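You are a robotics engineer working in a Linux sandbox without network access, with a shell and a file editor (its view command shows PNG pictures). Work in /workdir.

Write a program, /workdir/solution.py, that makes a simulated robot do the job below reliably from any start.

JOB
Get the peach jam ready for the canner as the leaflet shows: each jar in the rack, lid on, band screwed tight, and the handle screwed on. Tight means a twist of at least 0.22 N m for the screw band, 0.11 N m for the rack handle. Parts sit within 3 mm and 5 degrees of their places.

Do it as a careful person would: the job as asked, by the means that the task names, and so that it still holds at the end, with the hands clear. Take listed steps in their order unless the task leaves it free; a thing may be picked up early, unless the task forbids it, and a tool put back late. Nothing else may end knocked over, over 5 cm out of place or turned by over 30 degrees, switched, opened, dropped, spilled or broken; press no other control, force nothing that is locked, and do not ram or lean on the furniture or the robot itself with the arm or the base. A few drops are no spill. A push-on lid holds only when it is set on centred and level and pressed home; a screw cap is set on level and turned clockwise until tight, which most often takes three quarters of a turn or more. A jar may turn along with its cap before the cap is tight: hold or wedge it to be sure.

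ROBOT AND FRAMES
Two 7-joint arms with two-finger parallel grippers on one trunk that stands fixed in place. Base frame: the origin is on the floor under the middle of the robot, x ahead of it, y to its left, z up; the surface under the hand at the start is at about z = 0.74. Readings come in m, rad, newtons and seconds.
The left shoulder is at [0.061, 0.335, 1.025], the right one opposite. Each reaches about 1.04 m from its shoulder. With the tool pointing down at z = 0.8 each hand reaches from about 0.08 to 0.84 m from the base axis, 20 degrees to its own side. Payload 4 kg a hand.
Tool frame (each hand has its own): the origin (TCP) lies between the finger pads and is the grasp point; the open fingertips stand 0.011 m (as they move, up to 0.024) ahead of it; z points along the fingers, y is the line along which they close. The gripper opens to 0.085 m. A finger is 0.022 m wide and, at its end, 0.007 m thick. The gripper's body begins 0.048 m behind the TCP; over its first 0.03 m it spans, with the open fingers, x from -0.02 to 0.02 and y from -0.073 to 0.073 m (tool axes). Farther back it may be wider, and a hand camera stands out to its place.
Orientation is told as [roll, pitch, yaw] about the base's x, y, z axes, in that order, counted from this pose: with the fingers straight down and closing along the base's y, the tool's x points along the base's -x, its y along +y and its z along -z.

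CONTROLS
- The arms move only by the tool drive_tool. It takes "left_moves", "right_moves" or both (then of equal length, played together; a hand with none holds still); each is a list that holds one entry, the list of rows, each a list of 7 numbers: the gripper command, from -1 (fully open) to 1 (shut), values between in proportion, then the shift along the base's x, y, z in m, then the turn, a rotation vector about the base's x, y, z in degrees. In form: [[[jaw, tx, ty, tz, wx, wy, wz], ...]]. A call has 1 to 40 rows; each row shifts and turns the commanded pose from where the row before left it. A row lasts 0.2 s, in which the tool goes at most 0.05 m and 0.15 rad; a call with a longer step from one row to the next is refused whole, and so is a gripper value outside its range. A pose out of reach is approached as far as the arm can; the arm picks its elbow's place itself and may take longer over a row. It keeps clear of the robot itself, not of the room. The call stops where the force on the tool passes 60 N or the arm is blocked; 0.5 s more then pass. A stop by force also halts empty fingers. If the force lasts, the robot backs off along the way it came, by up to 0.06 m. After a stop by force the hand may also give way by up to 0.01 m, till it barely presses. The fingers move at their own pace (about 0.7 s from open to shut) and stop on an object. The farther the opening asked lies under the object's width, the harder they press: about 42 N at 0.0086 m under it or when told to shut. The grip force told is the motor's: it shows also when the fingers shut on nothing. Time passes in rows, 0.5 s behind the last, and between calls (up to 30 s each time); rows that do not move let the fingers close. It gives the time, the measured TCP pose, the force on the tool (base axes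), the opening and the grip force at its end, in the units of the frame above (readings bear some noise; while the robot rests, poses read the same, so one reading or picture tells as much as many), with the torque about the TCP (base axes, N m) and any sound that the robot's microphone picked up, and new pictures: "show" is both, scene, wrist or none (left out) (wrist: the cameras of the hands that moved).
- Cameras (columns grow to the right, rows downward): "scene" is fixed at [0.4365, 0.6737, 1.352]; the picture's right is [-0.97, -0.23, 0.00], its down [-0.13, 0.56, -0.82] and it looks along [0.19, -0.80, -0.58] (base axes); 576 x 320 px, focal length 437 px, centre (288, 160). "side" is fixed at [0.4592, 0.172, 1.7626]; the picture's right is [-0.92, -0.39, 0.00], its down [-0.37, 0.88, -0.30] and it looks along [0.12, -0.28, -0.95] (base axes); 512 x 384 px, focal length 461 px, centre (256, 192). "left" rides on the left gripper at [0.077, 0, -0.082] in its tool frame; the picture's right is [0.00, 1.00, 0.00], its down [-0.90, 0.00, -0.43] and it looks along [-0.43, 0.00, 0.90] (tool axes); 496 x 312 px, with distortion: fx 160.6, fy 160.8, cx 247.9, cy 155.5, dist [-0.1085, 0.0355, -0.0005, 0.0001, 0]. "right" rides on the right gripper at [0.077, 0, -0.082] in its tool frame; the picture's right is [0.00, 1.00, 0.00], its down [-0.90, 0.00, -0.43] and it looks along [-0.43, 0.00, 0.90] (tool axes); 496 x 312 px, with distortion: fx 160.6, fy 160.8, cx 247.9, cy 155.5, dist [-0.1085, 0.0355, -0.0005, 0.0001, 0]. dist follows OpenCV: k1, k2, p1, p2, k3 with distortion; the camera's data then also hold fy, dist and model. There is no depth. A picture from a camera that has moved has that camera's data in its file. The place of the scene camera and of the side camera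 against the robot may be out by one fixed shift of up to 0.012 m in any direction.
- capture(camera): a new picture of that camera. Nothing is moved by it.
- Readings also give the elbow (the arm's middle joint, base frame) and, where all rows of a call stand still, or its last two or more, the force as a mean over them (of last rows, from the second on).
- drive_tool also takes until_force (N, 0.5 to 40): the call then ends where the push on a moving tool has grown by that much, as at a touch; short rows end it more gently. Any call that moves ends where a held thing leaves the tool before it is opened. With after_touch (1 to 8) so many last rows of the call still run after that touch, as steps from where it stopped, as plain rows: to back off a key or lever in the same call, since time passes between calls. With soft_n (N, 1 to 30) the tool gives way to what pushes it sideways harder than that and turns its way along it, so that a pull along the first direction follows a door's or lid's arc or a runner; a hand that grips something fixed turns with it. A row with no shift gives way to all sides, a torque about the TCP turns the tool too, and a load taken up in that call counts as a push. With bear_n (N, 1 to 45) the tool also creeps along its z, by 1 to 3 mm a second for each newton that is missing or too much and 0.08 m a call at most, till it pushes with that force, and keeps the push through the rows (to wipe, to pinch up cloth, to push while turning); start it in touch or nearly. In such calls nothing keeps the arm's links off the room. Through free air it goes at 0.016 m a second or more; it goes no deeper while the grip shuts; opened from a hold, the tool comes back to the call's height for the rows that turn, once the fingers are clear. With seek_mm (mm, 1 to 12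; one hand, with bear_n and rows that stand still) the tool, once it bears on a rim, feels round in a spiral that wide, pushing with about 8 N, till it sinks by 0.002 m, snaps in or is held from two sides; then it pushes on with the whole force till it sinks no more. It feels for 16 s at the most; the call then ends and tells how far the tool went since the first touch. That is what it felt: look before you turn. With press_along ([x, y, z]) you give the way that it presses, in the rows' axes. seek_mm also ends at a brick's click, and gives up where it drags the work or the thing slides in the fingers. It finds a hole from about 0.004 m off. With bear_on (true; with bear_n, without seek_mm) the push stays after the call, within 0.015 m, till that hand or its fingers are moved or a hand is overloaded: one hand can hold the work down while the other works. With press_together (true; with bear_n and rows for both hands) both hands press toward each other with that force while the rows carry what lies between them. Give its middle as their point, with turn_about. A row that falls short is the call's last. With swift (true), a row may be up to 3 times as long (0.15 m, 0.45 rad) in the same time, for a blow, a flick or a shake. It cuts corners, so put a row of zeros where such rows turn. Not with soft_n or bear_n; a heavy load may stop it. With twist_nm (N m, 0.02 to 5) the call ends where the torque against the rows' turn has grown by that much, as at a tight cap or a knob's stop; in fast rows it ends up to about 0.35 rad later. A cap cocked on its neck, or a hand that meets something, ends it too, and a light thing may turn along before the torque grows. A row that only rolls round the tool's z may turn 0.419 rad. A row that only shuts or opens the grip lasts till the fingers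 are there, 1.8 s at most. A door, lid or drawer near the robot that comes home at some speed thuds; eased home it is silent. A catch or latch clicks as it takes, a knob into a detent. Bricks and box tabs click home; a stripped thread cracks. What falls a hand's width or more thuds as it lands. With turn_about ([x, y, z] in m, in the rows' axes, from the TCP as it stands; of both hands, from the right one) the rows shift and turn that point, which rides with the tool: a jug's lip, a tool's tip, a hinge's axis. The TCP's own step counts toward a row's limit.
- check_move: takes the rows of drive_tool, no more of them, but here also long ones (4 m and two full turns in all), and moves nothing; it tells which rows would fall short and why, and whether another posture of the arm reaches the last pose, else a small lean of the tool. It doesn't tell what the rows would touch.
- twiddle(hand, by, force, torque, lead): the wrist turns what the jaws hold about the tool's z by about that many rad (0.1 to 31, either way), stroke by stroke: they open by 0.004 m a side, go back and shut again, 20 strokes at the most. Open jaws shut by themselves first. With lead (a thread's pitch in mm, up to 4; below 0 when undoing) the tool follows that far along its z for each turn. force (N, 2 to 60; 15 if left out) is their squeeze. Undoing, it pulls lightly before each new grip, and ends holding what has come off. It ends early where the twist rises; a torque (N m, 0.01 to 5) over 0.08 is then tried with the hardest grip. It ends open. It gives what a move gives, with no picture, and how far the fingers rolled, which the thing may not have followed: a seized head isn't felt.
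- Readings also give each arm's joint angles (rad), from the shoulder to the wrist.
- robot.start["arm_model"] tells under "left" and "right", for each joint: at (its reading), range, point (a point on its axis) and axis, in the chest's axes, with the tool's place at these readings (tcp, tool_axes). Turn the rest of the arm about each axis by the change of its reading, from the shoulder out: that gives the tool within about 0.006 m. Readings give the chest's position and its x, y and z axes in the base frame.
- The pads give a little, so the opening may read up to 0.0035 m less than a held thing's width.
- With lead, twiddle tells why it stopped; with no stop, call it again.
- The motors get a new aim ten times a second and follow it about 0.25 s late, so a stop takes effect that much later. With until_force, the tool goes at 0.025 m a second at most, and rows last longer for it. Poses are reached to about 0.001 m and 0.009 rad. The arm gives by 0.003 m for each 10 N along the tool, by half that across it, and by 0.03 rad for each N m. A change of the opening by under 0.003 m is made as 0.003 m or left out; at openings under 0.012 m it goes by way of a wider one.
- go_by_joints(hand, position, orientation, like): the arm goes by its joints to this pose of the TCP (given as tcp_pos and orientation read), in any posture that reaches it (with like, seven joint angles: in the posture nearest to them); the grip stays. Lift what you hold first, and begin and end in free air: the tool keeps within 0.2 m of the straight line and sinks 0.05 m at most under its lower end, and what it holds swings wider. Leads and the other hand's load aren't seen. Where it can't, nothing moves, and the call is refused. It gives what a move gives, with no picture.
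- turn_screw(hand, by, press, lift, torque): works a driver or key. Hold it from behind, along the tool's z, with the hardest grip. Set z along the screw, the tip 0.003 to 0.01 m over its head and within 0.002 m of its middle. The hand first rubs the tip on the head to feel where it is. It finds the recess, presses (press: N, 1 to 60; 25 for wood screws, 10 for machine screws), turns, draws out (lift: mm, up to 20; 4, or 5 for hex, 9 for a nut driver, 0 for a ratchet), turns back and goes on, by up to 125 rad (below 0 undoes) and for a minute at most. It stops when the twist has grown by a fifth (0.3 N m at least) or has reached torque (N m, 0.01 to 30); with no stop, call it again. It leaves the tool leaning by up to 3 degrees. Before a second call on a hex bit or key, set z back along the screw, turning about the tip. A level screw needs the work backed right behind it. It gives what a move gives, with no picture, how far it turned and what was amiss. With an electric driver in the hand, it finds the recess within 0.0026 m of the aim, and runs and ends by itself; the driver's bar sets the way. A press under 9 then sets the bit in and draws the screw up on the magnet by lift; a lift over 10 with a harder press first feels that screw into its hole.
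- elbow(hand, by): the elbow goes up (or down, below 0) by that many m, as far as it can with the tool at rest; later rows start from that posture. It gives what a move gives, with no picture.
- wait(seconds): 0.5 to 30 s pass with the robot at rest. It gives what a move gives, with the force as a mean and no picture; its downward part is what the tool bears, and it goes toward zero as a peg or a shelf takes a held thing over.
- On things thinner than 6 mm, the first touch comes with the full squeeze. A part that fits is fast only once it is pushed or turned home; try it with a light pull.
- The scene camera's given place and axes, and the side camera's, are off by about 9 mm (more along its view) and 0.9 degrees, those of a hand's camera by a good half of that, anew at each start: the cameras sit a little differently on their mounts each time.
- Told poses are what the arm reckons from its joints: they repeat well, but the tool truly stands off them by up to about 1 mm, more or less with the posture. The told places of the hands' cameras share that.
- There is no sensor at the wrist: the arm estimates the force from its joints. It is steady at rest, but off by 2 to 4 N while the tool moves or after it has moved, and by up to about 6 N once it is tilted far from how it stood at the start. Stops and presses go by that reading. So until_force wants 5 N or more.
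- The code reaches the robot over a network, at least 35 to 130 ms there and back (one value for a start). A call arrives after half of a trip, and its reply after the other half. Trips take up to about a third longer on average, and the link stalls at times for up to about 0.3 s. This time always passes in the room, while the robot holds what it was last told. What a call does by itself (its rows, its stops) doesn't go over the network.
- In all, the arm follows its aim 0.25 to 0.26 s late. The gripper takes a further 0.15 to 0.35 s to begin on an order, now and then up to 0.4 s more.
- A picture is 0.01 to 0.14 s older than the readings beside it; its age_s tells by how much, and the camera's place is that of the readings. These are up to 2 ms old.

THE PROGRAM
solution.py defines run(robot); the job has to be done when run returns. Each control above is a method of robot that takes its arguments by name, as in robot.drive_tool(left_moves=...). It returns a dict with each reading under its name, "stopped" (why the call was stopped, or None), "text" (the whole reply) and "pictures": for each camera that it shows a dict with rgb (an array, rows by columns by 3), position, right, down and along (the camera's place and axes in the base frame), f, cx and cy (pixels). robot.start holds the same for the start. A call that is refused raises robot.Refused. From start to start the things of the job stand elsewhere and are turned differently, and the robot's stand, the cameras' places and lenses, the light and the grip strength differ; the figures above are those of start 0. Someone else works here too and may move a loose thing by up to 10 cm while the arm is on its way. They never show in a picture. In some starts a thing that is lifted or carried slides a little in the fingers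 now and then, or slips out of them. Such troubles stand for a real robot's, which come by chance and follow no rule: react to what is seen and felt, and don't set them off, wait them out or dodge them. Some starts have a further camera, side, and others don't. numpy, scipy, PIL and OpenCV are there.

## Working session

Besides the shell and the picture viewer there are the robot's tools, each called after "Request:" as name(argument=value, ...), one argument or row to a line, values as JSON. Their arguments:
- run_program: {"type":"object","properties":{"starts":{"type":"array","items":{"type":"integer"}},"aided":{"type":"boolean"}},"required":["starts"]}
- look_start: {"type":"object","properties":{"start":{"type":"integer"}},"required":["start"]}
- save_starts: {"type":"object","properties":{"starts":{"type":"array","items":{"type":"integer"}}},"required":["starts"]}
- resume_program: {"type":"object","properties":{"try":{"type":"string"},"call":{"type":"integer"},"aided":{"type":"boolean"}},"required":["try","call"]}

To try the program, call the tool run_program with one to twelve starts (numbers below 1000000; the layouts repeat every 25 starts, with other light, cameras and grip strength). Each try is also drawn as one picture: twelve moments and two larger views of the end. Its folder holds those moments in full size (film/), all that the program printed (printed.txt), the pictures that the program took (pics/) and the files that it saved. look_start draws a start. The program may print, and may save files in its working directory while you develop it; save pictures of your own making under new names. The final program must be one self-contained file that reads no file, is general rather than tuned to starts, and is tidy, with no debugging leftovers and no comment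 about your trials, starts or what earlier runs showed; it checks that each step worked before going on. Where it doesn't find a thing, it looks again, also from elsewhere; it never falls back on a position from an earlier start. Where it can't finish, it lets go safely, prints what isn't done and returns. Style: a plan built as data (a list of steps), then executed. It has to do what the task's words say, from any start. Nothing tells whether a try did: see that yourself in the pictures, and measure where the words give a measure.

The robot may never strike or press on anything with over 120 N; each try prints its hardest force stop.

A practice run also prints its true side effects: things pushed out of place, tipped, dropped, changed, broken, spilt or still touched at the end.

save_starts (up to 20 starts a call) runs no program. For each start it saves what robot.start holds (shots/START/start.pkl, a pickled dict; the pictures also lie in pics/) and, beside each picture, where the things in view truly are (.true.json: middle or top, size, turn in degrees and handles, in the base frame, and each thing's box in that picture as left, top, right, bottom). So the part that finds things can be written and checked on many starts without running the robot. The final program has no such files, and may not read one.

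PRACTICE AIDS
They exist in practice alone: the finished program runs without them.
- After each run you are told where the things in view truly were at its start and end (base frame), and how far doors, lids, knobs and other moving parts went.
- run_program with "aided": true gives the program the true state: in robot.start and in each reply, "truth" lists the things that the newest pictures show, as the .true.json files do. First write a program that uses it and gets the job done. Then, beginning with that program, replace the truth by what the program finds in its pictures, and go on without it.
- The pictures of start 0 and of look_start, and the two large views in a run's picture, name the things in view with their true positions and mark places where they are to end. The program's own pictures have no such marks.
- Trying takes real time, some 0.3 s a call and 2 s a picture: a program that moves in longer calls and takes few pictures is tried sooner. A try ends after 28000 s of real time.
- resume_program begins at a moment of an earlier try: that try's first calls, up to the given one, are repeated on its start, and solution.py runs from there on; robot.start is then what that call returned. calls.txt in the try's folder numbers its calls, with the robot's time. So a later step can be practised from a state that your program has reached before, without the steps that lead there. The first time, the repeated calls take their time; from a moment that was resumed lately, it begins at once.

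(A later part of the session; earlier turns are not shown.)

```bash
cd /workdir; cat src/10_geometry.py src/15_things.py src/20_arm.py
```

```text
"""Get four jars of jam ready for the canner: jars into the rack, lids on, bands tight, handle on.

Lengths are in metres and angles in degrees, in the robot's base frame.
"""
from dataclasses import dataclass, field
from functools import lru_cache
from itertools import chain, product

import cv2
import numpy as np
from scipy.optimize import least_squares, minimize
from scipy.spatial.transform import Rotation

UP = np.array([0.0, 0.0, 1.0])


class Trouble(Exception):
    """A step did not work out as it should."""


# ---------------------------------------------------------------------------
# Geometry
# ---------------------------------------------------------------------------

def unit(vector):
    return vector / np.linalg.norm(vector, axis=-1, keepdims=True)


def heading(angle):
    """The level unit vector that points at this angle from the base's x."""
    return np.array([np.cos(np.radians(angle)), np.sin(np.radians(angle)), 0.0])


def bearing(vector):
    return float(np.degrees(np.arctan2(vector[1], vector[0])))


def wrapped(angle, period=360.0):
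    return (angle + period / 2) % period - period / 2


def apart(a, b):
    """The distance of two points as seen from above."""
    return float(np.hypot(a[0] - b[0], a[1] - b[1]))


def at_height(point, z):
    return np.array([point[0], point[1], z])


def angle_between(a, b):
    return float(np.degrees(np.arccos(np.clip(unit(a) @ unit(b), -1.0, 1.0))))


def across(axis):
    """Two unit vectors square to the axis and to each other."""
    first = unit(np.cross(axis, np.eye(3)[np.argmin(np.abs(axis))]))
    return first, np.cross(axis, first)


def spokes(axis, count):
    """Unit vectors spread evenly round the axis."""
    first, second = across(axis)
    angles = np.arange(count)[:, None] * 2.0 * np.pi / count
    return np.cos(angles) * first + np.sin(angles) * second


def spin(angle):
    """The turn about the vertical, as a matrix."""
    return Rotation.from_euler("z", angle, degrees=True).as_matrix()


FINGERS_DOWN = np.diag([-1.0, 1.0, -1.0])


@lru_cache(maxsize=20000)
def tool_axes(yaw, tilt=0.0, roll=0.0):
    """The tool's axes: leaning toward its camera by tilt, sideways by roll, then turned by yaw."""
    return Rotation.from_euler("ZXY", [yaw, roll, -tilt], degrees=True).as_matrix() @ FINGERS_DOWN


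@dataclass
class Pose:
    """A pose of the tool. The yaw is not wrapped, so it also tells how far the wrist is wound."""
    point: np.ndarray
    yaw: float
    tilt: float = 0.0
    roll: float = 0.0

    @classmethod
    def putting(cls, local, place, yaw, tilt=0.0, roll=0.0):
        """The pose that brings a point, given in the tool's frame, to a place."""
        return cls(place - tool_axes(yaw, tilt, roll) @ np.asarray(local), yaw, tilt, roll)

    @classmethod
    def from_axes(cls, point, axes, near_yaw):
        """The pose with these axes whose yaw lies nearest to near_yaw."""
        yaw, roll, pitch = Rotation.from_matrix(axes @ FINGERS_DOWN).as_euler("ZXY", degrees=True).tolist()
        return cls(point, float(near_yaw + wrapped(yaw - near_yaw)), -pitch, roll)

    @property
    def angles(self):
        return np.array([self.yaw, self.tilt, self.roll])

    @property
    def axes(self):
        return tool_axes(self.yaw, self.tilt, self.roll)

    def to_base(self, local):
        return self.point + np.asarray(local) @ self.axes.T

    def shifted(self, shift):
        return Pose(self.point + shift, self.yaw, self.tilt, self.roll)

    def raised(self, height):
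        return self.shifted(UP * height)

    def raised_to(self, z):
        return self.raised(max(z - self.point[2], 0.0))

    def backed(self, distance):
        return self.shifted(-distance * self.axes[:, 2])

    def turned(self, angle, centre):
        """This pose after a turn about the vertical through centre."""
        return Pose(centre + spin(angle) @ (self.point - centre), self.yaw + angle, self.tilt, self.roll)


@dataclass
class Box:
    centre: np.ndarray
    half: np.ndarray
    axes: np.ndarray

    @property
    def extent(self):
        return float(np.linalg.norm(self.half))

    def gap(self, points):
        """The signed distance of the nearest of the points."""
        over = np.abs((points - self.centre) @ self.axes) - self.half
        return float((np.linalg.norm(np.maximum(over, 0.0), axis=1) + np.minimum(over.max(axis=1), 0.0)).min())


@dataclass
class Cylinder:
    centre: np.ndarray
    radius: float
    half: float
    axis: np.ndarray

    @classmethod
    def standing(cls, place, radius, foot, top):
        return cls(at_height(place, (foot + top) / 2), radius, (top - foot) / 2, UP)

    @property
    def extent(self):
        return float(np.hypot(self.radius, self.half))

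    def gap(self, points):
        """The signed distance of the nearest of the points."""
        offset = points - self.centre
        along = offset @ self.axis
        out = np.sqrt(np.maximum((offset ** 2).sum(axis=1) - along ** 2, 0.0)) - self.radius
        up = np.abs(along) - self.half
        return float((np.hypot(np.maximum(out, 0.0), np.maximum(up, 0.0))
                      + np.minimum(np.maximum(out, up), 0.0)).min())


# ---------------------------------------------------------------------------
# The hand's shape
# ---------------------------------------------------------------------------

MAX_OPENING = 0.085
FINGER_HALF_WIDTH = 0.011
FINGER_ROOM = 0.014    # how much wider than a part the fingers open round it
WRIST_BEHIND = 0.31
CAMERA_PLACE = np.array([0.077, 0.0, -0.0815])
CAMERA_AXES = np.array([[0.0, 1.0, 0.0], [-0.9027, 0.0, -0.4303], [-0.4303, 0.0, 0.9027]]).T


def tips_ahead(opening):
    """How far the fingertips stand ahead of the TCP at this opening."""
    return float(np.interp(opening, [0.006, 0.03, 0.05, 0.06, 0.072, 0.085],
                           [0.0241, 0.0234, 0.0209, 0.0188, 0.0155, 0.0106]))


def gripper_spans(opening):
    """The fingers and the palm as boxes in the tool's frame, each as its (x, y, z) ranges."""
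    h, tip = opening / 2, tips_ahead(opening)
    finger = [((-0.011, 0.011), (h, h + 0.008), (tip - 0.038, tip)),
              ((-0.014, 0.014), (h, h + 0.018), (tip - 0.052, tip - 0.034)),
              ((-0.014, 0.014), (h + 0.012, h + 0.032), (tip - 0.068, tip - 0.043)),
              ((-0.014, 0.014), (0.03, max(h + 0.032, 0.068)), (-0.09, tip - 0.068))]
    mirrored = [(x, (-y[1], -y[0]), z) for x, y, z in finger]
    return np.array(finger + mirrored + [((-0.02, 0.02), (-0.04, 0.04), (-0.09, -0.046))])


def hand_spans(opening):
    """The gripper's boxes, and those of its knuckles, its plug and the camera."""
    h, tip = opening / 2, tips_ahead(opening)
    return np.vstack([gripper_spans(opening),
                      [((-0.0195, 0.0195), (h * 0.6, h + 0.014), (tip - 0.06, tip - 0.039)),
                       ((-0.0195, 0.0195), (-h - 0.014, -h * 0.6), (tip - 0.06, tip - 0.039)),
                       ((-0.058, -0.03), (-0.02, 0.02), (-0.112, -0.072)),
                       ((0.03, 0.08), (-0.008, 0.008), (-0.125, -0.09)),
                       ((0.068, 0.1), (-0.014, 0.014), (-0.112, -0.072)),
                       ((0.03, 0.08), (-0.046, 0.046), (-0.165, -0.122))]])


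WRIST = Cylinder(np.array([0.0, 0.0, -0.22]), 0.042, 0.135, UP)


@lru_cache(maxsize=64)
def hand_points(opening):
    """Points on the hand's surface, in the tool's frame."""
    clouds = []
    for span in hand_spans(opening):
        pitch = 0.006 if span[2, 1] > 0 else 0.012
        ticks = [np.linspace(lo, hi, int(np.ceil((hi - lo) / pitch)) + 1) for lo, hi in span]
        grid = np.stack(np.meshgrid(*ticks), axis=-1).reshape(-1, 3)
        clouds.append(grid[((grid == span[:, 0]) | (grid == span[:, 1])).any(axis=1)])
    clouds.append([WRIST.centre + WRIST.radius * heading(a) + UP * z
                   for a in range(0, 360, 30) for z in np.linspace(-WRIST.half, WRIST.half, 12)])
    return np.vstack(clouds)


def hand_solids(pose, opening):
    boxes = [Box(pose.to_base(span.mean(axis=1)), np.ptp(span, axis=1) / 2, pose.axes)
             for span in hand_spans(opening)]
    return boxes + [Cylinder(pose.to_base(WRIST.centre), WRIST.radius, WRIST.half, pose.axes[:, 2])]


def room_around(points, solids, enough):
    """The room between the points and the solids, counted up to enough."""
    room = enough
    for solid in solids:
        near = points[((points - solid.centre) ** 2).sum(axis=1) < (solid.extent + max(room, 0.0)) ** 2]
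        if len(near):
            room = min(room, solid.gap(near))
    return room


def clearance(pose, opening, solids, enough=0.01):
    """The room between the hand at this pose and the solids."""
    return room_around(pose.to_base(hand_points(round(opening, 3))), solids, enough)


# ---------------------------------------------------------------------------
# The things on the table
# ---------------------------------------------------------------------------

TABLE = 0.74
TRAY_FLOOR = TABLE + 0.004
BOARD_FLOOR = TABLE + 0.008
BOARD_RIM = TABLE + 0.013
PEG_TOP = TABLE + 0.021
RACK_FLOOR = TABLE + 0.009
RING_TOP = TABLE + 0.033
BOSS_TOP = TABLE + 0.021
STUD_TOP = TABLE + 0.033
JAR_TOP = RACK_FLOOR + 0.062


@dataclass(frozen=True)
class Kind:
    """A kind of part: a stack of cylinders, each as (radius, from, to) along the axis from its foot."""
    name: str
    profile: tuple
    width: float          # where the fingers take it
    grip_height: float    # of the fingertips over its foot
    squeeze: float        # how far under its width the jaws are sent
    seat: float           # the height of its foot when it has been set in its place

    @property
    def height(self):
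        return self.profile[-1][2]

    @property
    def opening(self):
        return self.width + FINGER_ROOM


JAR = Kind("jar", ((0.028, 0.0, 0.062),), 0.056, 0.03, 0.02, RACK_FLOOR)
LID = Kind("lid", ((0.0255, 0.0, 0.004),), 0.051, -0.002, 0.004, JAR_TOP - 0.002)
BAND = Kind("band", ((0.0285, 0.0, 0.014),), 0.057, 0.002, 0.006, JAR_TOP - 0.004)
STUD = Kind("stud", ((0.003, 0.0, STUD_TOP - BOSS_TOP),), 0.006, 0.0025, 0.006, BOSS_TOP)
HANDLE = Kind("handle", ((0.01, 0.0, 0.003), (0.0065, 0.003, 0.017), (0.003, 0.017, 0.096), (0.016, 0.096, 0.114)),
              0.006, 0.066, 0.01, BOSS_TOP + 0.003)


@dataclass(eq=False)
class Part:
    kind: Kind
    foot: np.ndarray
    axis: np.ndarray = field(default_factory=UP.copy)

    def along(self, height):
        return self.foot + self.axis * height

    @property
    def top(self):
        return self.along(self.kind.height)

    @property
    def lean(self):
        return angle_between(self.axis, UP)

    def solids(self):
        return [Cylinder(self.along((low + high) / 2), radius, (high - low) / 2, self.axis)
                for radius, low, high in self.kind.profile]

    def points(self):
        """Points on the part's surface."""
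        return np.vstack([self.along(height) + radius * spokes(self.axis, 16)
                          for radius, low, high in self.kind.profile
                          for height in np.linspace(low, high, 2 + int((high - low) / 0.012))])

    def in_tool(self, pose):
        return Part(self.kind, (self.foot - pose.point) @ pose.axes, self.axis @ pose.axes)

    def in_base(self, pose):
        return Part(self.kind, pose.to_base(self.foot), pose.axes @ self.axis)

    def upright_at(self, place, yaw):
        """For a part given in the tool's frame: the tool's pose that stands it on a place."""
        tilt = np.degrees(np.arctan2(-self.axis[0], -self.axis[2]))
        return Pose.putting(self.foot, place, yaw, float(tilt), float(np.degrees(np.arcsin(self.axis[1]))))


@dataclass
class Rack:
    centre: np.ndarray
    yaw: float

    RADIUS = 0.096
    HOLE_RADIUS = 0.0036
    HOLE_CIRCLES = ((0.024, 8), (0.044, 12), (0.064, 20), (0.083, 24))

    def ring(self, slot):
        return self.centre + 0.0594 * heading(self.yaw + 45.0 + 90.0 * slot)

    def holes(self):
        return np.array([self.centre + radius * heading(self.yaw + 360.0 * k / count)
                         for radius, count in self.HOLE_CIRCLES for k in range(count)])

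    def rings(self):
        return [Cylinder.standing(self.ring(slot), 0.0325, TABLE, RING_TOP) for slot in range(4)]

    def disc(self):
        return Cylinder.standing(self.centre, self.RADIUS, TABLE, RACK_FLOOR)


@dataclass
class Board:
    centre: np.ndarray
    yaw: float

    HALF = 0.125
    PITCH = 0.078

    def cell(self, ahead, left):
        return self.centre + spin(self.yaw) @ [ahead * self.PITCH, left * self.PITCH, 0.0]

    def pegs(self):
        """Where the lids rest."""
        return [self.cell(ahead, left) for ahead, left in product((-1, 0), (0, 1))]

    def covers(self, point):
        return bool(np.abs((point - self.centre) @ spin(self.yaw))[:2].max() < self.HALF)

    def floor(self):
        return Box(at_height(self.centre, TABLE), np.array([self.HALF, self.HALF, BOARD_FLOOR - TABLE]), spin(self.yaw))

    def solids(self):
        """The rim, the corner posts, the lids' pegs and the handle's pin."""
        sides = [self.yaw + 90.0 * k for k in range(4)]
        rim = [Box(at_height(self.centre + 0.1225 * heading(side), TABLE),
                   np.array([0.0025, self.HALF, BOARD_RIM - TABLE]), spin(side)) for side in sides]
        posts = [Cylinder.standing(self.centre + 0.1715 * heading(side + 45.0), 0.0045, TABLE, TABLE + 0.026)
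                 for side in sides]
        pegs = [Cylinder.standing(peg, 0.013, TABLE, PEG_TOP) for peg in self.pegs()]
        return rim + posts + pegs + [Cylinder.standing(self.cell(1, -1), 0.002, TABLE, PEG_TOP)]


LEAFLET_HALF = 0.21


def leaflet_solid(middle, facing):
    """The leaflet, leaning back from the middle of its lower edge."""
    axes = spin(facing) @ Rotation.from_euler("y", 32.0, degrees=True).as_matrix()
    half = np.array([0.03, LEAFLET_HALF + 0.005, 0.165])
    return Box(middle + axes @ (half * [1.0, 0.0, 1.0]), half, axes)


class Scene:
    """What is known of the table."""

    def __init__(self):
        self.rack = None
        self.board = None
        self.leaflet = None
        self.loose = []
        self.strays = []
        self.stacks = [[] for _ in range(4)]
        self.mounted = []

    def parts(self, kind):
        return [part for part in self.loose if part.kind is kind]

    def placed(self):
        return [part for stack in self.stacks for part in stack] + self.mounted

    def missing(self, kind):
        """How many parts of this kind are neither in their places nor known to lie about."""
        return (1 if kind is HANDLE else 4) - sum(part.kind is kind for part in self.loose + self.placed())

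    def loose_near(self, part):
        """The loose parts that take up some of the same room as this one."""
        return [other for other in self.loose if room_around(part.points(), other.solids(), 0.0) < -0.003
                or apart(part.foot, other.foot) < 0.02]

    def is_open_table(self, point, margin=0.015):
        """Whether a loose thing may lie at this point: on the table, and neither in the rack nor on the leaflet."""
        if self.leaflet:
            ahead, aside, _ = (at_height(point, TABLE) - self.leaflet.centre) @ self.leaflet.axes
            if ahead > -self.leaflet.half[0] and abs(aside) < self.leaflet.half[1] + 0.05:
                return False
        return 0.3 < point[0] < 1.0 and abs(point[1]) < 0.62 and apart(point, self.rack.centre) > Rack.RADIUS + margin

    def floor_at(self, point):
        if self.rack and apart(point, self.rack.centre) < Rack.RADIUS:
            return RACK_FLOOR
        return BOARD_FLOOR if self.board and self.board.covers(point) else TABLE

    def rest_for(self, kind, point):
        """The height at which a loose part is likely to stand at this point."""
        if kind is LID and self.board and any(apart(point, peg) < 0.016 for peg in self.board.pegs()):
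            return PEG_TOP
        return max(self.floor_at(point), TRAY_FLOOR if kind is JAR else TABLE)

    def is_unusual(self, part):
        """Whether this is a lid off the board's pegs, or a handle that stands off its pin."""
        if part.kind is HANDLE:
            return part.lean < 20.0 and not (self.board and apart(part.foot, self.board.cell(1, -1)) < 0.015)
        return part.kind is LID and part.foot[2] < PEG_TOP

    def floors(self):
        table = Box(np.array([0.7, 0.0, TABLE - 0.1]), np.array([0.5, 1.0, 0.1]), np.eye(3))
        return [table] + ([self.rack.disc()] if self.rack else []) + ([self.board.floor()] if self.board else [])

    def solids(self, but=()):
        parts = self.loose + self.strays + self.placed()
        solids = [solid for part in parts if part not in but for solid in part.solids()]
        solids += self.rack.rings() if self.rack else []
        solids += self.board.solids() if self.board else []
        return solids + ([self.leaflet] if self.leaflet else [])

    def move_rack(self, rack):
        """Take note of where the rack is now; what stands in it goes along."""
        for part in self.placed():
            offset = spin(rack.yaw - self.rack.yaw) @ (part.foot - self.rack.centre)
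            part.foot = at_height(rack.centre + offset, part.foot[2])
        self.rack = rack


# ---------------------------------------------------------------------------
# The arms
# ---------------------------------------------------------------------------

ROWS_PER_CALL = 40
ROW_SHIFT = 0.04
ROW_TURN = 7.5
MIDDLE_YAW = 160.0
PRESS_DOWN = dict(bear_n=8.0, press_along=[0.0, 0.0, -1.0])
UPPER_ARM = 0.42
ARM_LENGTH = 0.722


def between(start, goal, shift=ROW_SHIFT, turn=ROW_TURN):
    """Evenly spaced poses that lead from start to goal."""
    way, swing = goal.point - start.point, goal.angles - start.angles
    count = int(np.ceil(max(np.linalg.norm(way) / shift, np.linalg.norm(swing) / turn, 1.0)))
    return [Pose(start.point + way * k / count, *(start.angles + swing * k / count).tolist())
            for k in range(1, count + 1)]


def path_through(corners):
    return [pose for start, goal in zip(corners, corners[1:]) for pose in between(start, goal)]


class Link:
    """The robot's controls, with the newest of each reading."""

    def __init__(self, robot):
        self.robot = robot
        self.readings = dict(robot.start)

    def call(self, control, **arguments):
        try:
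            reply = getattr(self.robot, control)(**arguments)
        except self.robot.Refused as refusal:
            raise Trouble(f"{control} was refused: {refusal}") from refusal
        self.readings.update(reply)
        return reply


class Arm:
    def __init__(self, link, side):
        self.link, self.side = link, side
        self.sign = 1.0 if side == "left" else -1.0
        self.shoulder = np.array([0.061, 0.335 * self.sign, 1.025])
        self.home = Pose(np.array([0.47, 0.48 * self.sign, 0.96]), 170.0 * self.sign)
        self.yaws = [self.sign * yaw for yaw in range(-20, 331, 10)]
        self.opening = MAX_OPENING
        self.mount = np.zeros(6)
        self.cast = 0.0
        self.load = None
        self.load_width = 0.0
        self.taken_at = None

    def read(self, name):
        return np.array(self.link.readings[f"{self.side}_{name}"], dtype=float)

    @property
    def pose(self):
        axes = Rotation.from_euler("xyz", self.read("orientation")).as_matrix() @ FINGERS_DOWN
        winding = self.sign * (MIDDLE_YAW - np.degrees(self.read("joint angles")[6]))
        return Pose.from_axes(self.read("tcp_pos"), axes, winding)

    @property
    def width(self):
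        return float(self.read("width"))

    def holds(self, width):
        """Whether something of this width keeps the fingers apart."""
        resisted = float(self.read("finger_force")) > 5.0 or self.width > self.opening + 0.002
        return resisted and abs(self.width - width) < 0.0035

    def check_load(self):
        if self.load and not self.holds(self.load_width):
            raise Trouble(f"the {self.load.kind.name} has slipped from the {self.side} hand")

    def points(self):
        """Points on the hand and on what it holds, in the tool's frame."""
        if self.load:
            return np.vstack([hand_points(self.load_width), self.load.points()])
        return hand_points(round(self.opening, 3))

    def twist_about(self, centre):
        """The torque on the tool about the vertical through centre."""
        return float(self.read("torque")[2] + np.cross(self.pose.point - centre, self.read("wrist_force"))[2])

    def winding_for(self, yaw):
        """The same yaw, wound so that it lies in the middle of the wrist's range."""
        return self.sign * MIDDLE_YAW + wrapped(yaw - self.sign * MIDDLE_YAW)

    def pose_with(self, point, x, z):
        """The pose with these axes, wound so that it lies in the middle of the wrist's range."""
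        return Pose.from_axes(point, np.column_stack([x, np.cross(z, x), z]), self.sign * MIDDLE_YAW)

    def overreach(self, pose):
        """How far the pose must be drawn level toward the shoulder (below 0: pushed away) to suit the arm."""
        wrist = pose.backed(WRIST_BEHIND).point - self.shoulder
        farthest = np.sqrt(max(ARM_LENGTH ** 2 - wrist[2] ** 2, 0.0))
        nearest = np.sqrt(max(UPPER_ARM ** 2 - (UPPER_ARM - wrist[2]) ** 2, 0.28 ** 2))
        out = np.hypot(wrist[0], wrist[1])
        return float(out - np.clip(out, nearest, farthest))

    def wrist_angle(self, pose):
        """About where the last joint stands at this pose, with the elbow up."""
        return 180.0 - self.sign * (pose.yaw - bearing(pose.backed(WRIST_BEHIND).point - self.shoulder))

    def reaches(self, *poses):
        return all(self.overreach(pose) == 0.0 and abs(self.wrist_angle(pose)) < 160.0 for pose in poses)

    def within_reach(self, pose):
        return pose.shifted(-self.overreach(pose) * heading(bearing(pose.backed(WRIST_BEHIND).point - self.shoulder)))

    def rows(self, poses):
        """The rows of drive_tool that lead from each of the poses to the next."""
        jaw = float(np.clip(1.0 - 2.0 * self.opening / MAX_OPENING, -1.0, 1.0))
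        return [[jaw, *(b.point - a.point).tolist(),
                 *Rotation.from_matrix(b.axes @ a.axes.T).as_rotvec(degrees=True).tolist()]
                for a, b in zip(poses, poses[1:])]

    def drive(self, rows, **options):
        """Play the rows. Tells why they were stopped, if they were."""
        return self.link.call("drive_tool", **{f"{self.side}_moves": [rows]}, **options)["stopped"]

    def follow(self, poses, **options):
        """Lead the tool through the poses. Tells why it was stopped, if it was."""
        for first in range(0, len(poses), ROWS_PER_CALL):
            stopped = self.drive(self.rows([self.pose, *poses[first:first + ROWS_PER_CALL]]), **options)
            if stopped:
                return stopped
        return None

    def go(self, *goals):
        """Move through free air, by way of the goals."""
        stopped = self.follow(path_through([self.pose, *goals]))
        self.check_load()
        if stopped:
            raise Trouble(f"the {self.side} hand was stopped: {stopped}")

    def is_at(self, goal, shift, turn):
        pose = self.pose
        return np.linalg.norm(pose.point - goal.point) < shift and np.abs(pose.angles - goal.angles).max() < turn

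    def go_exactly(self, goal):
        """Move through free air, and correct what is left between the tool and the goal."""
        for allowance in (1.0, 1.0, 1.0, 2.0, 3.0):
            if self.is_at(goal, 0.0005 * allowance, 0.4 * allowance):
                return
            self.go(goal)
        if not self.is_at(goal, 0.003, 2.0):
            raise Trouble(f"the {self.side} hand does not get to its pose")

    def grip(self, opening):
        self.opening = opening
        self.drive(self.rows([self.pose] * 2))

    def release(self):
        self.load = None
        self.grip(self.load_width + FINGER_ROOM)

    def feel(self, goal, beyond=0.0, force=6.0, pace=0.003):
        """Move slowly to the goal, or on beyond it, up to a touch. Tells how far short of it the tool ends."""
        way = unit(goal.point - self.pose.point)
        for _ in range(2):
            touched = self.follow(between(self.pose, goal.shifted(way * beyond), shift=pace), until_force=force)
            short = float((goal.point - self.pose.point) @ way)
            if not touched or short < 0.002:
                break
        return short

    def press(self, **options):
        """Bear down on what the tool touches."""
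        self.drive(self.rows([self.pose] * 7), **PRESS_DOWN, **options)
```

```bash
cd /workdir; cat src/30_camera.py
```

```text
# ---------------------------------------------------------------------------
# Pictures of the hands' cameras
# ---------------------------------------------------------------------------

FAINT = 0.06


def contrast(change, colour):
    """A change of colour as a share of the brightness, with mere shading counted less than a change of hue."""
    hue = unit(colour + 1.0)
    shading = hue * (change * hue).sum(axis=-1, keepdims=True)
    return (change - 0.7 * shading) / (colour.mean(axis=-1, keepdims=True) + 30.0)


def warmth(colour):
    """About 0.1 for metal and paper, 0.4 for wood and over 1 for jam."""
    return np.log((colour[..., 0] + 8.0) / (colour[..., 2] + 8.0))


@lru_cache(maxsize=4)
def pixel_rays(lens, rows, columns):
    """The ray of each pixel, in the camera's frame."""
    fx, fy, cx, cy, *distortion = lens
    pixels = np.stack(np.meshgrid(np.arange(columns), np.arange(rows)), axis=-1).reshape(-1, 1, 2).astype(float)
    matrix = np.array([[fx, 0.0, cx], [0.0, fy, cy], [0.0, 0.0, 1.0]])
    flat = cv2.undistortPointsIter(pixels, matrix, np.array(distortion), None, None, (cv2.TERM_CRITERIA_COUNT, 20, 0.0))
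    return np.dstack([flat.reshape(rows, columns, 2), np.ones((rows, columns))]).astype(np.float32)


def camera_in_tool(mount):
    """The camera's place and axes in the tool's frame; mount is its shift and turn from where it should be."""
    return CAMERA_PLACE + CAMERA_AXES @ mount[:3], CAMERA_AXES @ Rotation.from_rotvec(mount[3:]).as_matrix()


@lru_cache(maxsize=32)
def hand_outline(lens, rows, columns, mount, opening):
    """The pixels that show the hand itself."""
    place, axes = camera_in_tool(np.array(mount))
    inverse = 1.0 / (pixel_rays(lens, rows, columns) @ axes.T.astype(np.float32) + 1e-9)
    covered = np.zeros((rows, columns), bool)
    for span in gripper_spans(opening):
        low, high = [(span[:, end] - place).astype(np.float32) * inverse for end in (0, 1)]
        covered |= np.maximum(np.minimum(low, high).max(axis=2), 0.0) < np.maximum(low, high).min(axis=2)
    return covered


class View:
    """A picture, and the place from which it was taken."""

    def __init__(self, picture, pose, opening, mount, cast):
        self.lens = (picture["f"], picture["fy"], picture["cx"] - 0.5, picture["cy"] - 0.5, *picture["dist"])
        self.rgb = (picture["rgb"] * np.exp(cast * np.array([-0.5, 0.0, 0.5]))).astype(np.float32)
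        self.pose = pose
        self.remount(mount)
        self.hand = hand_outline(self.lens, *self.rgb.shape[:2], tuple(mount), round(opening, 3))
        self.hide([])

    def remount(self, mount):
        place, axes = camera_in_tool(mount)
        self.place, self.axes = self.pose.to_base(place), self.pose.axes @ axes

    def hide(self, parts):
        """Leave out the pixels that show the hand or these parts."""
        covered = self.hand.astype(np.uint8)
        for part in parts:
            cv2.fillConvexPoly(covered, cv2.convexHull(self.project(part.points()).round().astype(np.int32)), 1)
        self.clear = 1.0 - cv2.dilate(covered, np.ones((5, 5), np.uint8)).astype(np.float32)

    def project(self, points):
        fx, fy, cx, cy, k1, k2, p1, p2, k3 = self.lens
        local = (points - self.place) @ self.axes
        x, y = [np.clip(local[..., k] / np.maximum(local[..., 2], 1e-4), -4.0, 4.0) for k in (0, 1)]
        square = x * x + y * y
        gain = 1.0 + square * (k1 + square * (k2 + square * k3))
        return np.stack([cx + fx * (x * gain + 2.0 * p1 * x * y + p2 * (square + 2.0 * x * x)),
                         cy + fy * (y * gain + p1 * (square + 2.0 * y * y) + 2.0 * p2 * x * y)], axis=-1)

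    def onto(self, point, z):
        """Where the ray through a point meets this height."""
        return self.place + (point - self.place) * (z - self.place[2]) / (point[2] - self.place[2])

    def middle(self, z):
        """The point at this height that shows in the middle of the picture."""
        return self.onto(self.place + self.axes[:, 2], z)

    def at_pixels(self, pixels):
        """The colours at a table of pixels, and which of them are in clear view."""
        pixels = pixels.astype(np.float32)
        colours = cv2.remap(self.rgb, pixels, None, cv2.INTER_CUBIC, borderMode=cv2.BORDER_REPLICATE)
        return np.maximum(colours, 0.0), cv2.remap(self.clear, pixels, None, cv2.INTER_LINEAR) > 0.99

    def sample(self, points):
        return self.at_pixels(self.project(points))

    def edges_near(self, points, tangents, span):
        """For each point of a curve: the edge within span pixels of it, its normal, and how plain it is."""
        pixels = self.project(points)
        normals = unit(self.project(points + 1e-4 * tangents) - pixels) @ [[0.0, 1.0], [-1.0, 0.0]]
        offsets = np.arange(-span - 1.0, span + 1.05, 0.1)
        colours, clear = self.at_pixels(pixels[:, None] + normals[:, None] * offsets[:, None])
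        colours = cv2.GaussianBlur(colours, (0, 0), sigmaX=2.0, sigmaY=0.6)
        slope = np.linalg.norm(contrast(colours[:, 15:] - colours[:, :-15], colours.mean(axis=1, keepdims=True)), axis=2)
        offsets = offsets[:-15] + 0.75
        crests = np.zeros_like(slope)
        crests[:, 1:-1] = slope[:, 1:-1] * (slope[:, 1:-1] >= np.maximum(slope[:, :-2], slope[:, 2:]))
        best = (np.sqrt(crests) * np.exp(-0.5 * (offsets / span) ** 2)).argmax(axis=1)
        strength = crests[np.arange(len(best)), best] ** 2
        plain = np.where(clear.all(axis=1), strength / (strength + FAINT ** 2), np.nan)
        return pixels + normals * offsets[best, None], normals, plain


def snap(view, outline, leeway, spans):
    """Fit a curve to the edges in a picture, looking for them within ever smaller spans of pixels.

    outline(x) gives the curve's points and tangents; leeway tells how far from zero each x is
    expected. Tells the best x, and the share of the curve in view that then lies on an edge.
    """
    def misses(x):
        return ((view.project(outline(x)[0]) - edges) * normals).sum(axis=1)

    def costs(x):
        miss = misses(x)
        return np.concatenate([np.sqrt(weights * np.log1p((miss / 0.5) ** 2)) * np.sign(miss), x / leeway])

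    x = np.zeros(len(leeway))
    for span in spans:
        edges, normals, plain = view.edges_near(*outline(x), span)
        weights = np.nan_to_num(plain)
        x = least_squares(costs, x, x_scale=leeway, ftol=1e-4).x
    in_view = max(np.isfinite(plain).sum(), 0.4 * len(plain))
    return x, float((weights * (np.abs(misses(x)) < 0.6)).sum() / in_view)


class Plan:
    """A picture redrawn as a map of a level square; rows run along x and columns along y."""

    def __init__(self, view, centre, half, step):
        ticks = np.arange(-round(half / step), round(half / step) + 1) * step
        self.corner, self.step = centre - [ticks[-1], ticks[-1], 0.0], step
        self.points = centre + np.dstack([*np.meshgrid(ticks, ticks, indexing="ij"), np.zeros((len(ticks),) * 2)])
        self.rgb, self.clear = view.sample(self.points)

    def at(self, row, column):
        return self.corner + np.array([row, column, 0.0]) * self.step

    def disc(self, radius):
        size = 2 * round(radius / self.step) + 1
        return cv2.getStructuringElement(cv2.MORPH_ELLIPSE, (size, size))

    def blurred(self, image, sigma):
        return cv2.GaussianBlur(image.astype(np.float32), (0, 0), sigma / self.step)

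    def stencil(self, offsets, weights=1.0):
        """A kernel that takes the weighted mean over these offsets."""
        cells = np.round(offsets[:, :2] / self.step).astype(int)
        reach = np.abs(cells).max()
        kernel = np.zeros((2 * reach + 1,) * 2, np.float32)
        np.add.at(kernel, tuple((cells + reach).T), weights / np.float32(len(cells)))
        return kernel

    def grain(self, sigma):
        """The direction of the edge at each spot, as a complex number of twice its angle, near 1 for a plain edge."""
        colour = self.blurred(self.rgb, sigma)
        slopes = [contrast(2.5 * sigma * slope, colour) for slope in np.gradient(colour, self.step, axis=(0, 1))]
        doubled = (slopes[0] + 1j * slopes[1]) ** 2
        return doubled.sum(axis=2) / (np.abs(doubled).sum(axis=2) + FAINT ** 2) * self.clear

    def support(self, grain, offsets, normals):
        """For a curve shifted to each spot: the share of it that lies on edges of the right direction."""
        doubled = (normals[:, 0] + 1j * normals[:, 1]) ** 2
        agreement = sum(correlate(part(grain), self.stencil(offsets, part(doubled))) for part in (np.real, np.imag))
        return agreement / np.maximum(correlate(self.clear, self.stencil(offsets)), 0.6)

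    def peaks(self, score, least, spacing):
        """The places and heights of the score's peaks, the highest first."""
        rows, columns = np.nonzero((score >= cv2.dilate(score, self.disc(spacing))) & (score > least))
        return sorted(((self.at(*cell), float(score[cell])) for cell in zip(rows, columns)), key=lambda peak: -peak[1])

    def best(self, scores):
        """For pairs of a label and a map of scores: each top score, its place and its label; the highest first."""
        tops = [(float(score.max()), self.at(*np.unravel_index(score.argmax(), score.shape)), label)
                for label, score in scores]
        return sorted(tops, key=lambda top: -top[0])


def correlate(image, kernel):
    return cv2.filter2D(image.astype(np.float32), -1, kernel, borderType=cv2.BORDER_CONSTANT)


# ---------------------------------------------------------------------------
# Seeing the rack
# ---------------------------------------------------------------------------

def darkness(plan):
    """How much darker each spot is than what lies round it, for spots the size of the rack's holes."""
    grey = plan.rgb.mean(axis=2)
    around = cv2.morphologyEx(grey, cv2.MORPH_CLOSE, plan.disc(0.007))
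    return (around - grey) / (around + 5.0) * plan.clear


def see_holes(view, centre):
    """The middles of the round, dark spots that may be holes of a rack at this place."""
    plan = Plan(view, centre, Rack.RADIUS + 0.012, 0.0005)
    dark = darkness(plan)
    spots = (dark > np.maximum(0.5 * cv2.dilate(dark, plan.disc(0.003)), 0.2)).astype(np.uint8)
    count, labels, stats, middles = cv2.connectedComponentsWithStats(spots)
    clear = cv2.erode(plan.clear.astype(np.uint8), plan.disc(0.001))
    holes = []
    for label in range(1, count):
        if 0.6 < stats[label, cv2.CC_STAT_AREA] * plan.step ** 2 / (np.pi * Rack.HOLE_RADIUS ** 2) < 1.6:
            cells = np.nonzero(labels == label)
            narrow, wide = np.linalg.eigvalsh(np.cov(cells))
            if wide < 1.5 * narrow and clear[cells].all():
                holes.append(plan.at(*middles[label][::-1]))
    return np.array(holes).reshape(-1, 3)


def fit_rack(view, rack):
    """The rack's exact place from a rough one, with the holes that agree on it and their numbers."""
    holes = see_holes(view, rack.centre) @ [1.0, 1j, 0.0]
    pattern = Rack(np.zeros(3), 0.0).holes() @ [1.0, 1j, 0.0]
    centre, turn = complex(*rack.centre[:2]), np.exp(1j * np.radians(rack.yaw))
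    for within in (0.006, 0.004, 0.0025, 0.002):
        gaps = np.abs(holes[:, None] - (centre + turn * pattern))
        near = gaps.min(axis=1) < within
        if near.sum() < 5:
            return rack, [], []
        seen, numbers = holes[near], gaps.argmin(axis=1)[near]
        turn, centre = np.linalg.lstsq(np.vander(pattern[numbers], 2), seen, rcond=None)[0]
    turn /= abs(turn)
    centre = (seen - turn * pattern[numbers]).mean()
    rack = Rack(np.array([centre.real, centre.imag, RACK_FLOOR]), rack.yaw + wrapped(np.angle(turn, deg=True) - rack.yaw))
    return rack, np.array([[hole.real, hole.imag, RACK_FLOOR] for hole in seen]), numbers


def find_rack(view, around, reach, near_yaw=0.0):
    """The rack, by the pattern of its holes, within reach of a place; or None."""
    plan = Plan(view, at_height(around, RACK_FLOOR), reach + Rack.RADIUS, 0.0015)
    dark = darkness(plan)
    spots = np.minimum(plan.blurred(dark, 0.0025) - plan.blurred(dark, 0.005), 0.15)
    guesses = plan.best((yaw, correlate(spots, plan.stencil(Rack(np.zeros(3), yaw).holes())))
                        for yaw in near_yaw + np.arange(-45.0, 45.0, 2.5))
    fits = [fit_rack(view, Rack(centre, yaw)) for _, centre, yaw in guesses[:3]]
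    rack, holes, _ = max(fits, key=lambda fit: len(fit[1]))
    return rack if len(holes) >= 12 else None


def track_rack(view, rack):
    """The rack, looked for first where it was; or None."""
    near, holes, _ = fit_rack(view, rack)
    if len(holes) >= 8 and apart(near.centre, rack.centre) < 0.004 and abs(near.yaw - rack.yaw) < 3.0:
        return near
    return find_rack(view, rack.centre, 0.11, rack.yaw)


def fit_mount(views, rack):
    """How the camera sits on the hand, and where the rack is, so that all views agree on the holes."""
    def placed(x):
        return Rack(rack.centre + [x[6], x[7], 0.0], rack.yaw + np.degrees(x[8]))

    def misses(x):
        for view in views:
            view.remount(x[:6])
        holes = placed(x).holes()
        return np.concatenate([view.project(holes[numbers]) - pixels for view, pixels, numbers in sightings]).ravel()

    x = np.zeros(9)
    for needed in (2, len(views) - 1):
        racks = [(view, find_rack(view, placed(x).centre, 0.03, rack.yaw)) for view in views]
        fits = [(view, *fit_rack(view, seen)[1:]) for view, seen in racks if seen]
        sightings = [(view, view.project(holes), numbers) for view, holes, numbers in fits if len(holes)]
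        if len(sightings) < needed:
            raise Trouble("the rack's holes are not to be seen")
        x = least_squares(misses, x, loss="soft_l1", f_scale=0.3, x_scale=0.001).x
    if max(np.median(np.abs(miss)) for miss in np.array_split(misses(x), 2 * len(sightings))) > 1.0:
        raise Trouble("the views of the rack do not agree")
    return x[:6], placed(x)


def colour_cast(views, rack):
    """How much warmer the rack's bare steel looks in these views than it does in plain light."""
    steel = np.array([rack.centre + radius * spokes(UP, 60) for radius in (0.015, 0.034, 0.054, 0.074)])
    samples = [view.sample(steel) for view in views]
    return float(np.mean([np.median(warmth(colours[clear])) for colours, clear in samples if clear.any()])) - 0.1
```

```bash
cd /workdir; cat src/32_parts.py
```

```text
# ---------------------------------------------------------------------------
# Seeing the board and the leaflet
# ---------------------------------------------------------------------------

def square_outline(half, yaw):
    """Points on the sides of a level square round the origin, and the outward normals there."""
    steps = np.linspace(-0.92, 0.92, 40)[:, None] * half
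    sides = [yaw + 90.0 * k for k in range(4)]
    return (np.vstack([half * heading(side) + steps * heading(side + 90.0) for side in sides]),
            np.repeat([heading(side) for side in sides], len(steps), axis=0))


def see_board(view):
    """The likeliest place of the board in a picture from above, by its square rim; and how plainly it shows."""
    plan = Plan(view, view.middle(BOARD_RIM), 0.2 + Board.HALF, 0.0025)
    grain = plan.grain(0.003)
    support, centre, yaw = plan.best((yaw, plan.support(grain, *square_outline(Board.HALF, yaw)))
                                     for yaw in np.arange(-45.0, 45.0, 2.5))[0]

    def outline(x):
        points, normals = square_outline(Board.HALF + x[3], yaw + x[2])
        return centre + [x[0], x[1], 0.0] + points, np.cross(UP, normals)

    x, fit = snap(view, outline, np.array([0.005, 0.005, 2.0, 0.001]), (2.0, 1.5))
    return Board(centre + [x[0], x[1], 0.0], yaw + x[2]), (support + fit) / 2


def find_leaflet(views, rack):
    """The leaflet behind the rack, by its lower edge: a long line with wood before it and paper behind; or None."""
    paper = 0.0
    for view in views:
        plan = Plan(view, at_height(rack.centre + [0.15, 0.0, 0.0], TABLE), 0.15 + LEAFLET_HALF, 0.003)
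        white = (warmth(plan.rgb) < 0.28) & (plan.rgb.mean(axis=2) > 0.7 * np.median(view.rgb))
        paper = paper + np.where(white, 1.0, -1.0) * plan.clear
    steps = np.linspace(-LEAFLET_HALF, LEAFLET_HALF, 140)[:, None]
    depths = np.array([-0.012, -0.008, -0.003, 0.003, 0.006, 0.009])

    def score(facing):
        offsets = np.vstack([depth * heading(facing) + steps * heading(facing + 90.0) for depth in depths])
        return correlate(np.sign(paper), plan.stencil(offsets, np.repeat(np.sign(depths), len(steps))))

    support, middle, facing = plan.best((facing, score(facing)) for facing in np.arange(-30.0, 31.0, 1.0))[0]
    return leaflet_solid(middle, facing) if support > 0.5 else None


# ---------------------------------------------------------------------------
# Seeing round parts that stand upright
# ---------------------------------------------------------------------------

# The circles that show on each kind, as (radius, height over the foot, degrees of arc round the far side).
RIMS = {JAR: ((0.0215, 0.0535, 360.0),),
        LID: ((0.0256, 0.003, 360.0),),
        BAND: ((0.0208, 0.014, 360.0), (0.0275, 0.0135, 220.0)),
        HANDLE: ((0.0155, 0.111, 360.0),)}
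JAM_BOTTOM = (-0.0244, 0.005, 140.0)    # a radius below 0 stands for the near side
GOOD_FIT = 0.45
FAINT_FIT = 0.3


def rims_shown(view, part):
    sight = part.foot - view.place
    from_close_by = np.linalg.norm(sight) < 0.18 and np.hypot(*sight[:2]) > 0.04
    return RIMS[part.kind] + ((JAM_BOTTOM,) if part.kind is JAR and from_close_by else ())


def rim_outline(view, part, rims, swell=0.0):
    """Points on these circles of a part, and the tangents there."""
    away = unit(np.cross(part.axis, np.cross(part.foot - view.place, part.axis)))
    points, tangents = [], []
    for radius, height, arc in rims:
        angles = np.radians(np.arange(2.5 - arc / 2, arc / 2, 5.0))[:, None]
        out = np.cos(angles) * away + np.sin(angles) * np.cross(part.axis, away)
        points.append(part.along(height) + (radius + swell) * out)
        tangents.append(np.cross(part.axis, out))
    return np.vstack(points), np.vstack(tangents)


def rim_peaks(view, kind, foot, reach, least):
    """Upright parts that may stand within reach of a foot and level with it, each with its support."""
    middle = foot + UP * RIMS[kind][0][1]
    pixel = min(np.linalg.norm(middle - view.place) / view.lens[0], 0.0018)
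    plan = Plan(view, middle, reach + 0.032, max(0.5 * pixel, reach / 250.0))
    out = spokes(UP, 180)
    score = plan.support(plan.grain(0.8 * pixel), np.vstack([radius * out for radius, _, _ in RIMS[kind]]),
                         np.vstack([out for _ in RIMS[kind]]))
    return [(Part(kind, at_height(place, foot[2])), support)
            for place, support in plan.peaks(score, least, 0.004) if apart(place, foot) < reach]


def fit_upright(view, part):
    """An upright part of known height, fitted to the edges near it; and how well it fits."""
    def moved(x):
        return Part(part.kind, part.foot + [x[0], x[1], 0.0], part.axis)

    rims, leeway = rims_shown(view, part), np.array([0.005, 0.005, 0.0001])
    x, fit = snap(view, lambda x: rim_outline(view, moved(x), rims, x[2]), leeway, (1.5, 1.2))
    return moved(x), fit


def nudged(part, pivot, shift, turn):
    """The part after a shift, and a turn about the point at this height on its axis."""
    axis = Rotation.from_rotvec(turn, degrees=True).apply(part.axis)
    return Part(part.kind, part.along(pivot) + shift - axis * pivot, axis)


def fit_free(view, part, shifts, turns):
    """A part that may have slid or tipped, fitted to the edges near it; and how well it fits.

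    The shifts and turns are the ways in which it may be off, each as long as is to be expected.
    """
    def moved(x):
        return nudged(part, part.kind.height, x[:len(shifts)] @ shifts, x[len(shifts):] @ turns)

    rims, leeway = rims_shown(view, part), np.ones(len(shifts) + len(turns))
    x, fit = snap(view, lambda x: rim_outline(view, moved(x), rims), leeway, (2.0, 1.5, 1.2))
    return moved(x), fit


def looks_like(view, part):
    """Whether the part is in clear view, with the colours of its kind inside, on and round its rim."""
    radius, height, _ = RIMS[part.kind][0]
    tones = []
    for shares, least in (((0.2, 0.45, 0.7), 0.95), ((1.1, 1.2), 0.7), ((1.55, 1.7), 0.4)):
        colours, clear = view.sample(np.array([part.along(height) + radius * share * spokes(UP, 32) for share in shares]))
        if clear.mean() < least:
            return False
        tones.append((np.median(warmth(colours[clear])), np.median(colours[clear])))
    (inner_warmth, inner_light), (rim_warmth, rim_light), (outer_warmth, outer_light) = tones
    jam = inner_warmth > 0.85 and inner_light > 30.0
    bare = inner_warmth < 0.3 and outer_warmth > inner_warmth + 0.12
    return {JAR: jam,
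            LID: bare and inner_light > 0.65 * outer_light,
            HANDLE: bare and inner_light < 0.75 * outer_light,
            BAND: not jam and not bare and (rim_warmth > 0.5 or rim_light > 1.2 * inner_light)}[part.kind]


def see_upright(view, scene, around, reach):
    """The loose parts that stand within reach of a place, each with how plainly it shows."""
    sightings = []
    for kind, level in ((JAR, TRAY_FLOOR), (LID, PEG_TOP - 0.006), (BAND, TRAY_FLOOR), (HANDLE, TRAY_FLOOR)):
        height = RIMS[kind][0][1]
        if view.place[2] < level + height + 0.06:
            continue
        for part, support in rim_peaks(view, kind, at_height(around, level), reach, 0.5)[:16]:
            rest = scene.rest_for(kind, part.foot)
            part.foot = at_height(view.onto(part.along(height), rest + height), rest)
            if scene.is_open_table(part.foot) and angle_between(view.place - part.top, UP) < 55.0:
                part, fit = fit_upright(view, part)
                if support + fit > 1.15 and looks_like(view, part):
                    sightings.append((part, (support + fit) / 2))
    return sightings


def take_stock(sightings, scene, least):
    """Fill the scene with the most credible of the sightings, as far as parts are missing there."""
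    def credit(part, plainness):
        agreeing = sum(other.kind is part.kind and np.linalg.norm(other.top - part.top) < 0.008
                       for other, _ in sightings if other is not part)
        return plainness + 0.1 * min(agreeing, 2) - 0.12 * scene.is_unusual(part)

    scene.strays = []
    scene.loose = [part for part in scene.loose if apart(part.foot, scene.rack.centre) < Rack.RADIUS]
    for part, plainness in sorted(sightings, key=lambda sighting: -credit(*sighting)):
        if credit(part, plainness) > least and scene.missing(part.kind) > 0 and not scene.loose_near(part):
            scene.loose.append(part)


def warmth_on(view, part, radii, share=50):
    """The warmth that this share (in per cent) of some circles on a part's top stays under."""
    height = RIMS[part.kind][0][1]
    colours, clear = view.sample(np.array([part.along(height) + radius * spokes(UP, 32) for radius in radii]))
    return float(np.percentile(warmth(colours[clear]), share)) if clear.any() else np.nan


def is_there(view, part, fit):
    """Whether a part that fits so well is really there: it needs its jam, its bare face or its golden ring too."""
    face = warmth_on(view, part, (0.004, 0.01, 0.015))
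    if part.kind is LID:
        return fit > FAINT_FIT and face < 0.37
    if part.kind is BAND:
        over_jam = face > 0.6 and part.foot[2] > RING_TOP
        return fit > GOOD_FIT and not over_jam and warmth_on(view, part, (0.023, 0.0245), share=80) > 0.42
    return fit > GOOD_FIT and (part.kind is HANDLE or face > 0.6)


def measure(view, part, within=0.004):
    """A part that should be about here, as the picture shows it; or None."""
    guesses = [part] + [guess for guess, _ in rim_peaks(view, part.kind, part.foot, within, 0.3)]
    seen, fit = max((fit_upright(view, guess) for guess in guesses),
                    key=lambda entry: entry[1] - 20.0 * apart(entry[0].foot, part.foot))
    return seen if is_there(view, seen, fit) and apart(seen.foot, part.foot) < within else None


def measure_freely(view, part, leeway):
    """A part between the fingers that may be higher or lower than thought, or tipped, or aside by about leeway."""
    def merit(seen, fit):
        shift = (seen.top - part.top) / [leeway, leeway, 0.008]
        return fit + 0.06 * (seen is steady) - 0.05 * np.linalg.norm(shift)

    steady, steady_fit = fit_upright(view, part)
    if merit(steady, steady_fit) > 0.85:
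        return steady
    hinge, guesses = view.pose.axes[:, 1], [steady]
    for rise in (0.0, -0.004, 0.004, -0.008, 0.008, -0.012):
        guesses += [guess for guess, _ in rim_peaks(view, part.kind, part.foot + UP * rise, 0.015, 0.3)
                    if abs((guess.foot - part.foot) @ hinge) < 0.003][:2]
    shifts = np.array([0.005 * np.cross(hinge, UP), 0.001 * hinge, 0.005 * UP])
    fits = [(steady, steady_fit)] + [fit_free(view, guess, shifts, 4.0 * hinge[None]) for guess in guesses]
    return max((entry for entry in fits if entry[1] > GOOD_FIT), key=lambda entry: merit(*entry), default=[None])[0]


def is_askew(view, part):
    """Whether this is a band that was measured as level, but fits the picture better with one side raised."""
    if part.kind is not BAND:
        return False
    guesses = [nudged(part, BAND.height, 0.0, 12.0 * heading(angle)) for angle in range(0, 360, 60)]
    fits = [fit_free(view, guess, np.diag([0.005, 0.005, 0.001]), 8.0 * np.eye(3)[:2]) for guess in guesses]
    seen, fit = max(fits, key=lambda entry: entry[1])
    return seen.lean > 8.0 and fit > fit_upright(view, part)[1] + 0.05


# ---------------------------------------------------------------------------
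# Seeing the handle
# ---------------------------------------------------------------------------

KNOB_MIDDLE = 0.105


def handle_outline(view, handle):
    """Points on the handle's outline and the tangents there: the sides of its pieces, and the rims of both ends."""
    points, tangents = [], []
    for radius, low, high in HANDLE.profile:
        sight = handle.along((low + high) / 2) - view.place
        side = unit(np.cross(handle.axis, sight))
        heights = np.arange(low + 0.003, high - 0.002, 0.002)[:, None]
        for sign in (-1.0, 1.0):
            points.append(handle.along(heights) + sign * radius * side)
            tangents.append(np.tile(handle.axis, (len(heights), 1)))
        if radius > 0.008:
            onward = np.cross(side, handle.axis) * np.sign(-sight @ handle.axis)
            angles = np.radians(np.arange(-80.0, 81.0, 10.0))[:, None]
            for height, sign in ((low, -1.0), (high, 1.0)):
                out = sign * np.cos(angles) * onward + np.sin(angles) * side
                points.append(handle.along(height) + (radius - 0.0005) * out)
                tangents.append(np.cross(handle.axis, out))
    return np.vstack(points), np.vstack(tangents)


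def fit_handle(view, handle, shifts, turns, length=HANDLE.height):
    """As fit_free, for the handle and the edges along so much of its length."""
    def moved(x):
        return nudged(handle, HANDLE.grip_height, x[:len(shifts)] @ shifts, x[len(shifts):] @ turns)

    points = handle_outline(view, handle)[0]
    heights = (points - handle.foot) @ handle.axis
    off_knob = np.linalg.norm(np.cross(unit(points - view.place), handle.along(KNOB_MIDDLE) - view.place), axis=1)
    shown = (heights < length + 0.001) & ((off_knob > 0.018) | (heights > KNOB_MIDDLE - 0.01))
    x, fit = snap(view, lambda x: [table[shown] for table in handle_outline(view, moved(x))],
                  np.ones(len(shifts) + len(turns)), (3.0, 2.0, 1.5))
    return moved(x), fit


def measure_lying_handle(view, handle, scene):
    """The handle that lies about here with each end on what is under it, and how well it fits."""
    for _ in range(2):
        socket, knob = [view.onto(end, scene.floor_at(end) + radius)
                        for end, radius in ((handle.foot, 0.01), (handle.along(KNOB_MIDDLE), 0.016))]
        axis = unit(knob - socket)
        handle, fit = fit_handle(view, Part(HANDLE, knob - axis * KNOB_MIDDLE, axis),
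                                 np.diag([0.005, 0.005, 0.0002]), np.diag([0.2, 0.2, 3.0]))
    return handle, fit


def measure_held_handle(view, handle):
    """The handle in the fingers, by its socket: it may have tipped about their line or slid along its shaft; or None."""
    hinge = view.pose.axes[:, 1]
    shifts = np.array([0.0005 * hinge, 0.0003 * np.cross(hinge, handle.axis), 0.0015 * handle.axis])
    fits = []
    for turn in np.arange(-15.0, 15.1, 2.5):
        guess = nudged(handle, HANDLE.grip_height, 0.0, hinge * turn)
        seen, fit = fit_handle(view, guess, shifts, 5.0 * hinge[None], length=0.025)
        fits.append((fit - 0.01 * angle_between(seen.axis, handle.axis), seen))
    fit, seen = max(fits, key=lambda entry: entry[0])
    return seen if fit > GOOD_FIT else None


def shaft_support(view, handle):
    """The share of the shaft that shows as a strip of bare metal."""
    heights = np.linspace(0.004, 0.088, 22)[:, None]
    side = unit(np.cross(handle.axis, handle.foot - view.place))
    colours, clear = view.sample(np.array([handle.along(heights) + offset * side for offset in (0.0, -0.01, 0.01)]))
    middle, *sides = warmth(colours)
    return float((np.clip((np.minimum(*sides) - middle) / 0.12, 0.0, 1.0) * (middle > -0.2) * clear.all(axis=0)).mean())


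def see_lying_handle(view, scene, around, reach):
    """Where the handle may lie within reach of a place, by its black knob and bare shaft; with how plainly it shows."""
    plan = Plan(view, at_height(around, TABLE + 0.016), reach + 0.03, 0.002)
    grey = plan.rgb.mean(axis=2)
    dark = np.clip(2.0 - 2.0 * grey / (np.median(grey[plan.clear]) + 1.0), 0.0, 1.0)
    black = dark * (np.abs(warmth(plan.rgb) - 0.08) < 0.28) * plan.clear
    axes = [unit(heading(angle) + UP * 0.06) for angle in range(0, 360, 2)]
    sightings = []
    for spot, _ in plan.peaks(plan.blurred(black, 0.006) - plan.blurred(black, 0.02), 0.13, 0.008)[:16]:
        if scene.is_open_table(spot, margin=0.0):
            knob = view.onto(spot, scene.floor_at(spot) + 0.016)
            guess = max((Part(HANDLE, knob - axis * KNOB_MIDDLE, axis) for axis in axes),
                        key=lambda guess: shaft_support(view, guess))
            if shaft_support(view, guess) > 0.4:
                handle, fit = measure_lying_handle(view, guess, scene)
                if fit > GOOD_FIT and shaft_support(view, handle) > 0.65:
                    sightings.append((handle, fit + 0.3 * shaft_support(view, handle)))
    return sightings


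def locate_handle(view, handle, scene):
    """The loose handle that should be about here, as a close picture shows it; or None."""
    if handle.lean < 20.0:
        return measure(view, handle, within=0.012)
    seen, fit = measure_lying_handle(view, handle, scene)
    sightings = see_lying_handle(view, scene, handle.along(KNOB_MIDDLE), 0.05)
    if fit > 0.35 and shaft_support(view, seen) > 0.8:
        sightings.append((seen, fit + 0.3 * shaft_support(view, seen)))
    return max(sightings, key=lambda sighting: sighting[1])[0] if sightings else None


def see_loose(view, scene, around, reach):
    return see_upright(view, scene, around, reach) + see_lying_handle(view, scene, around, reach)
```

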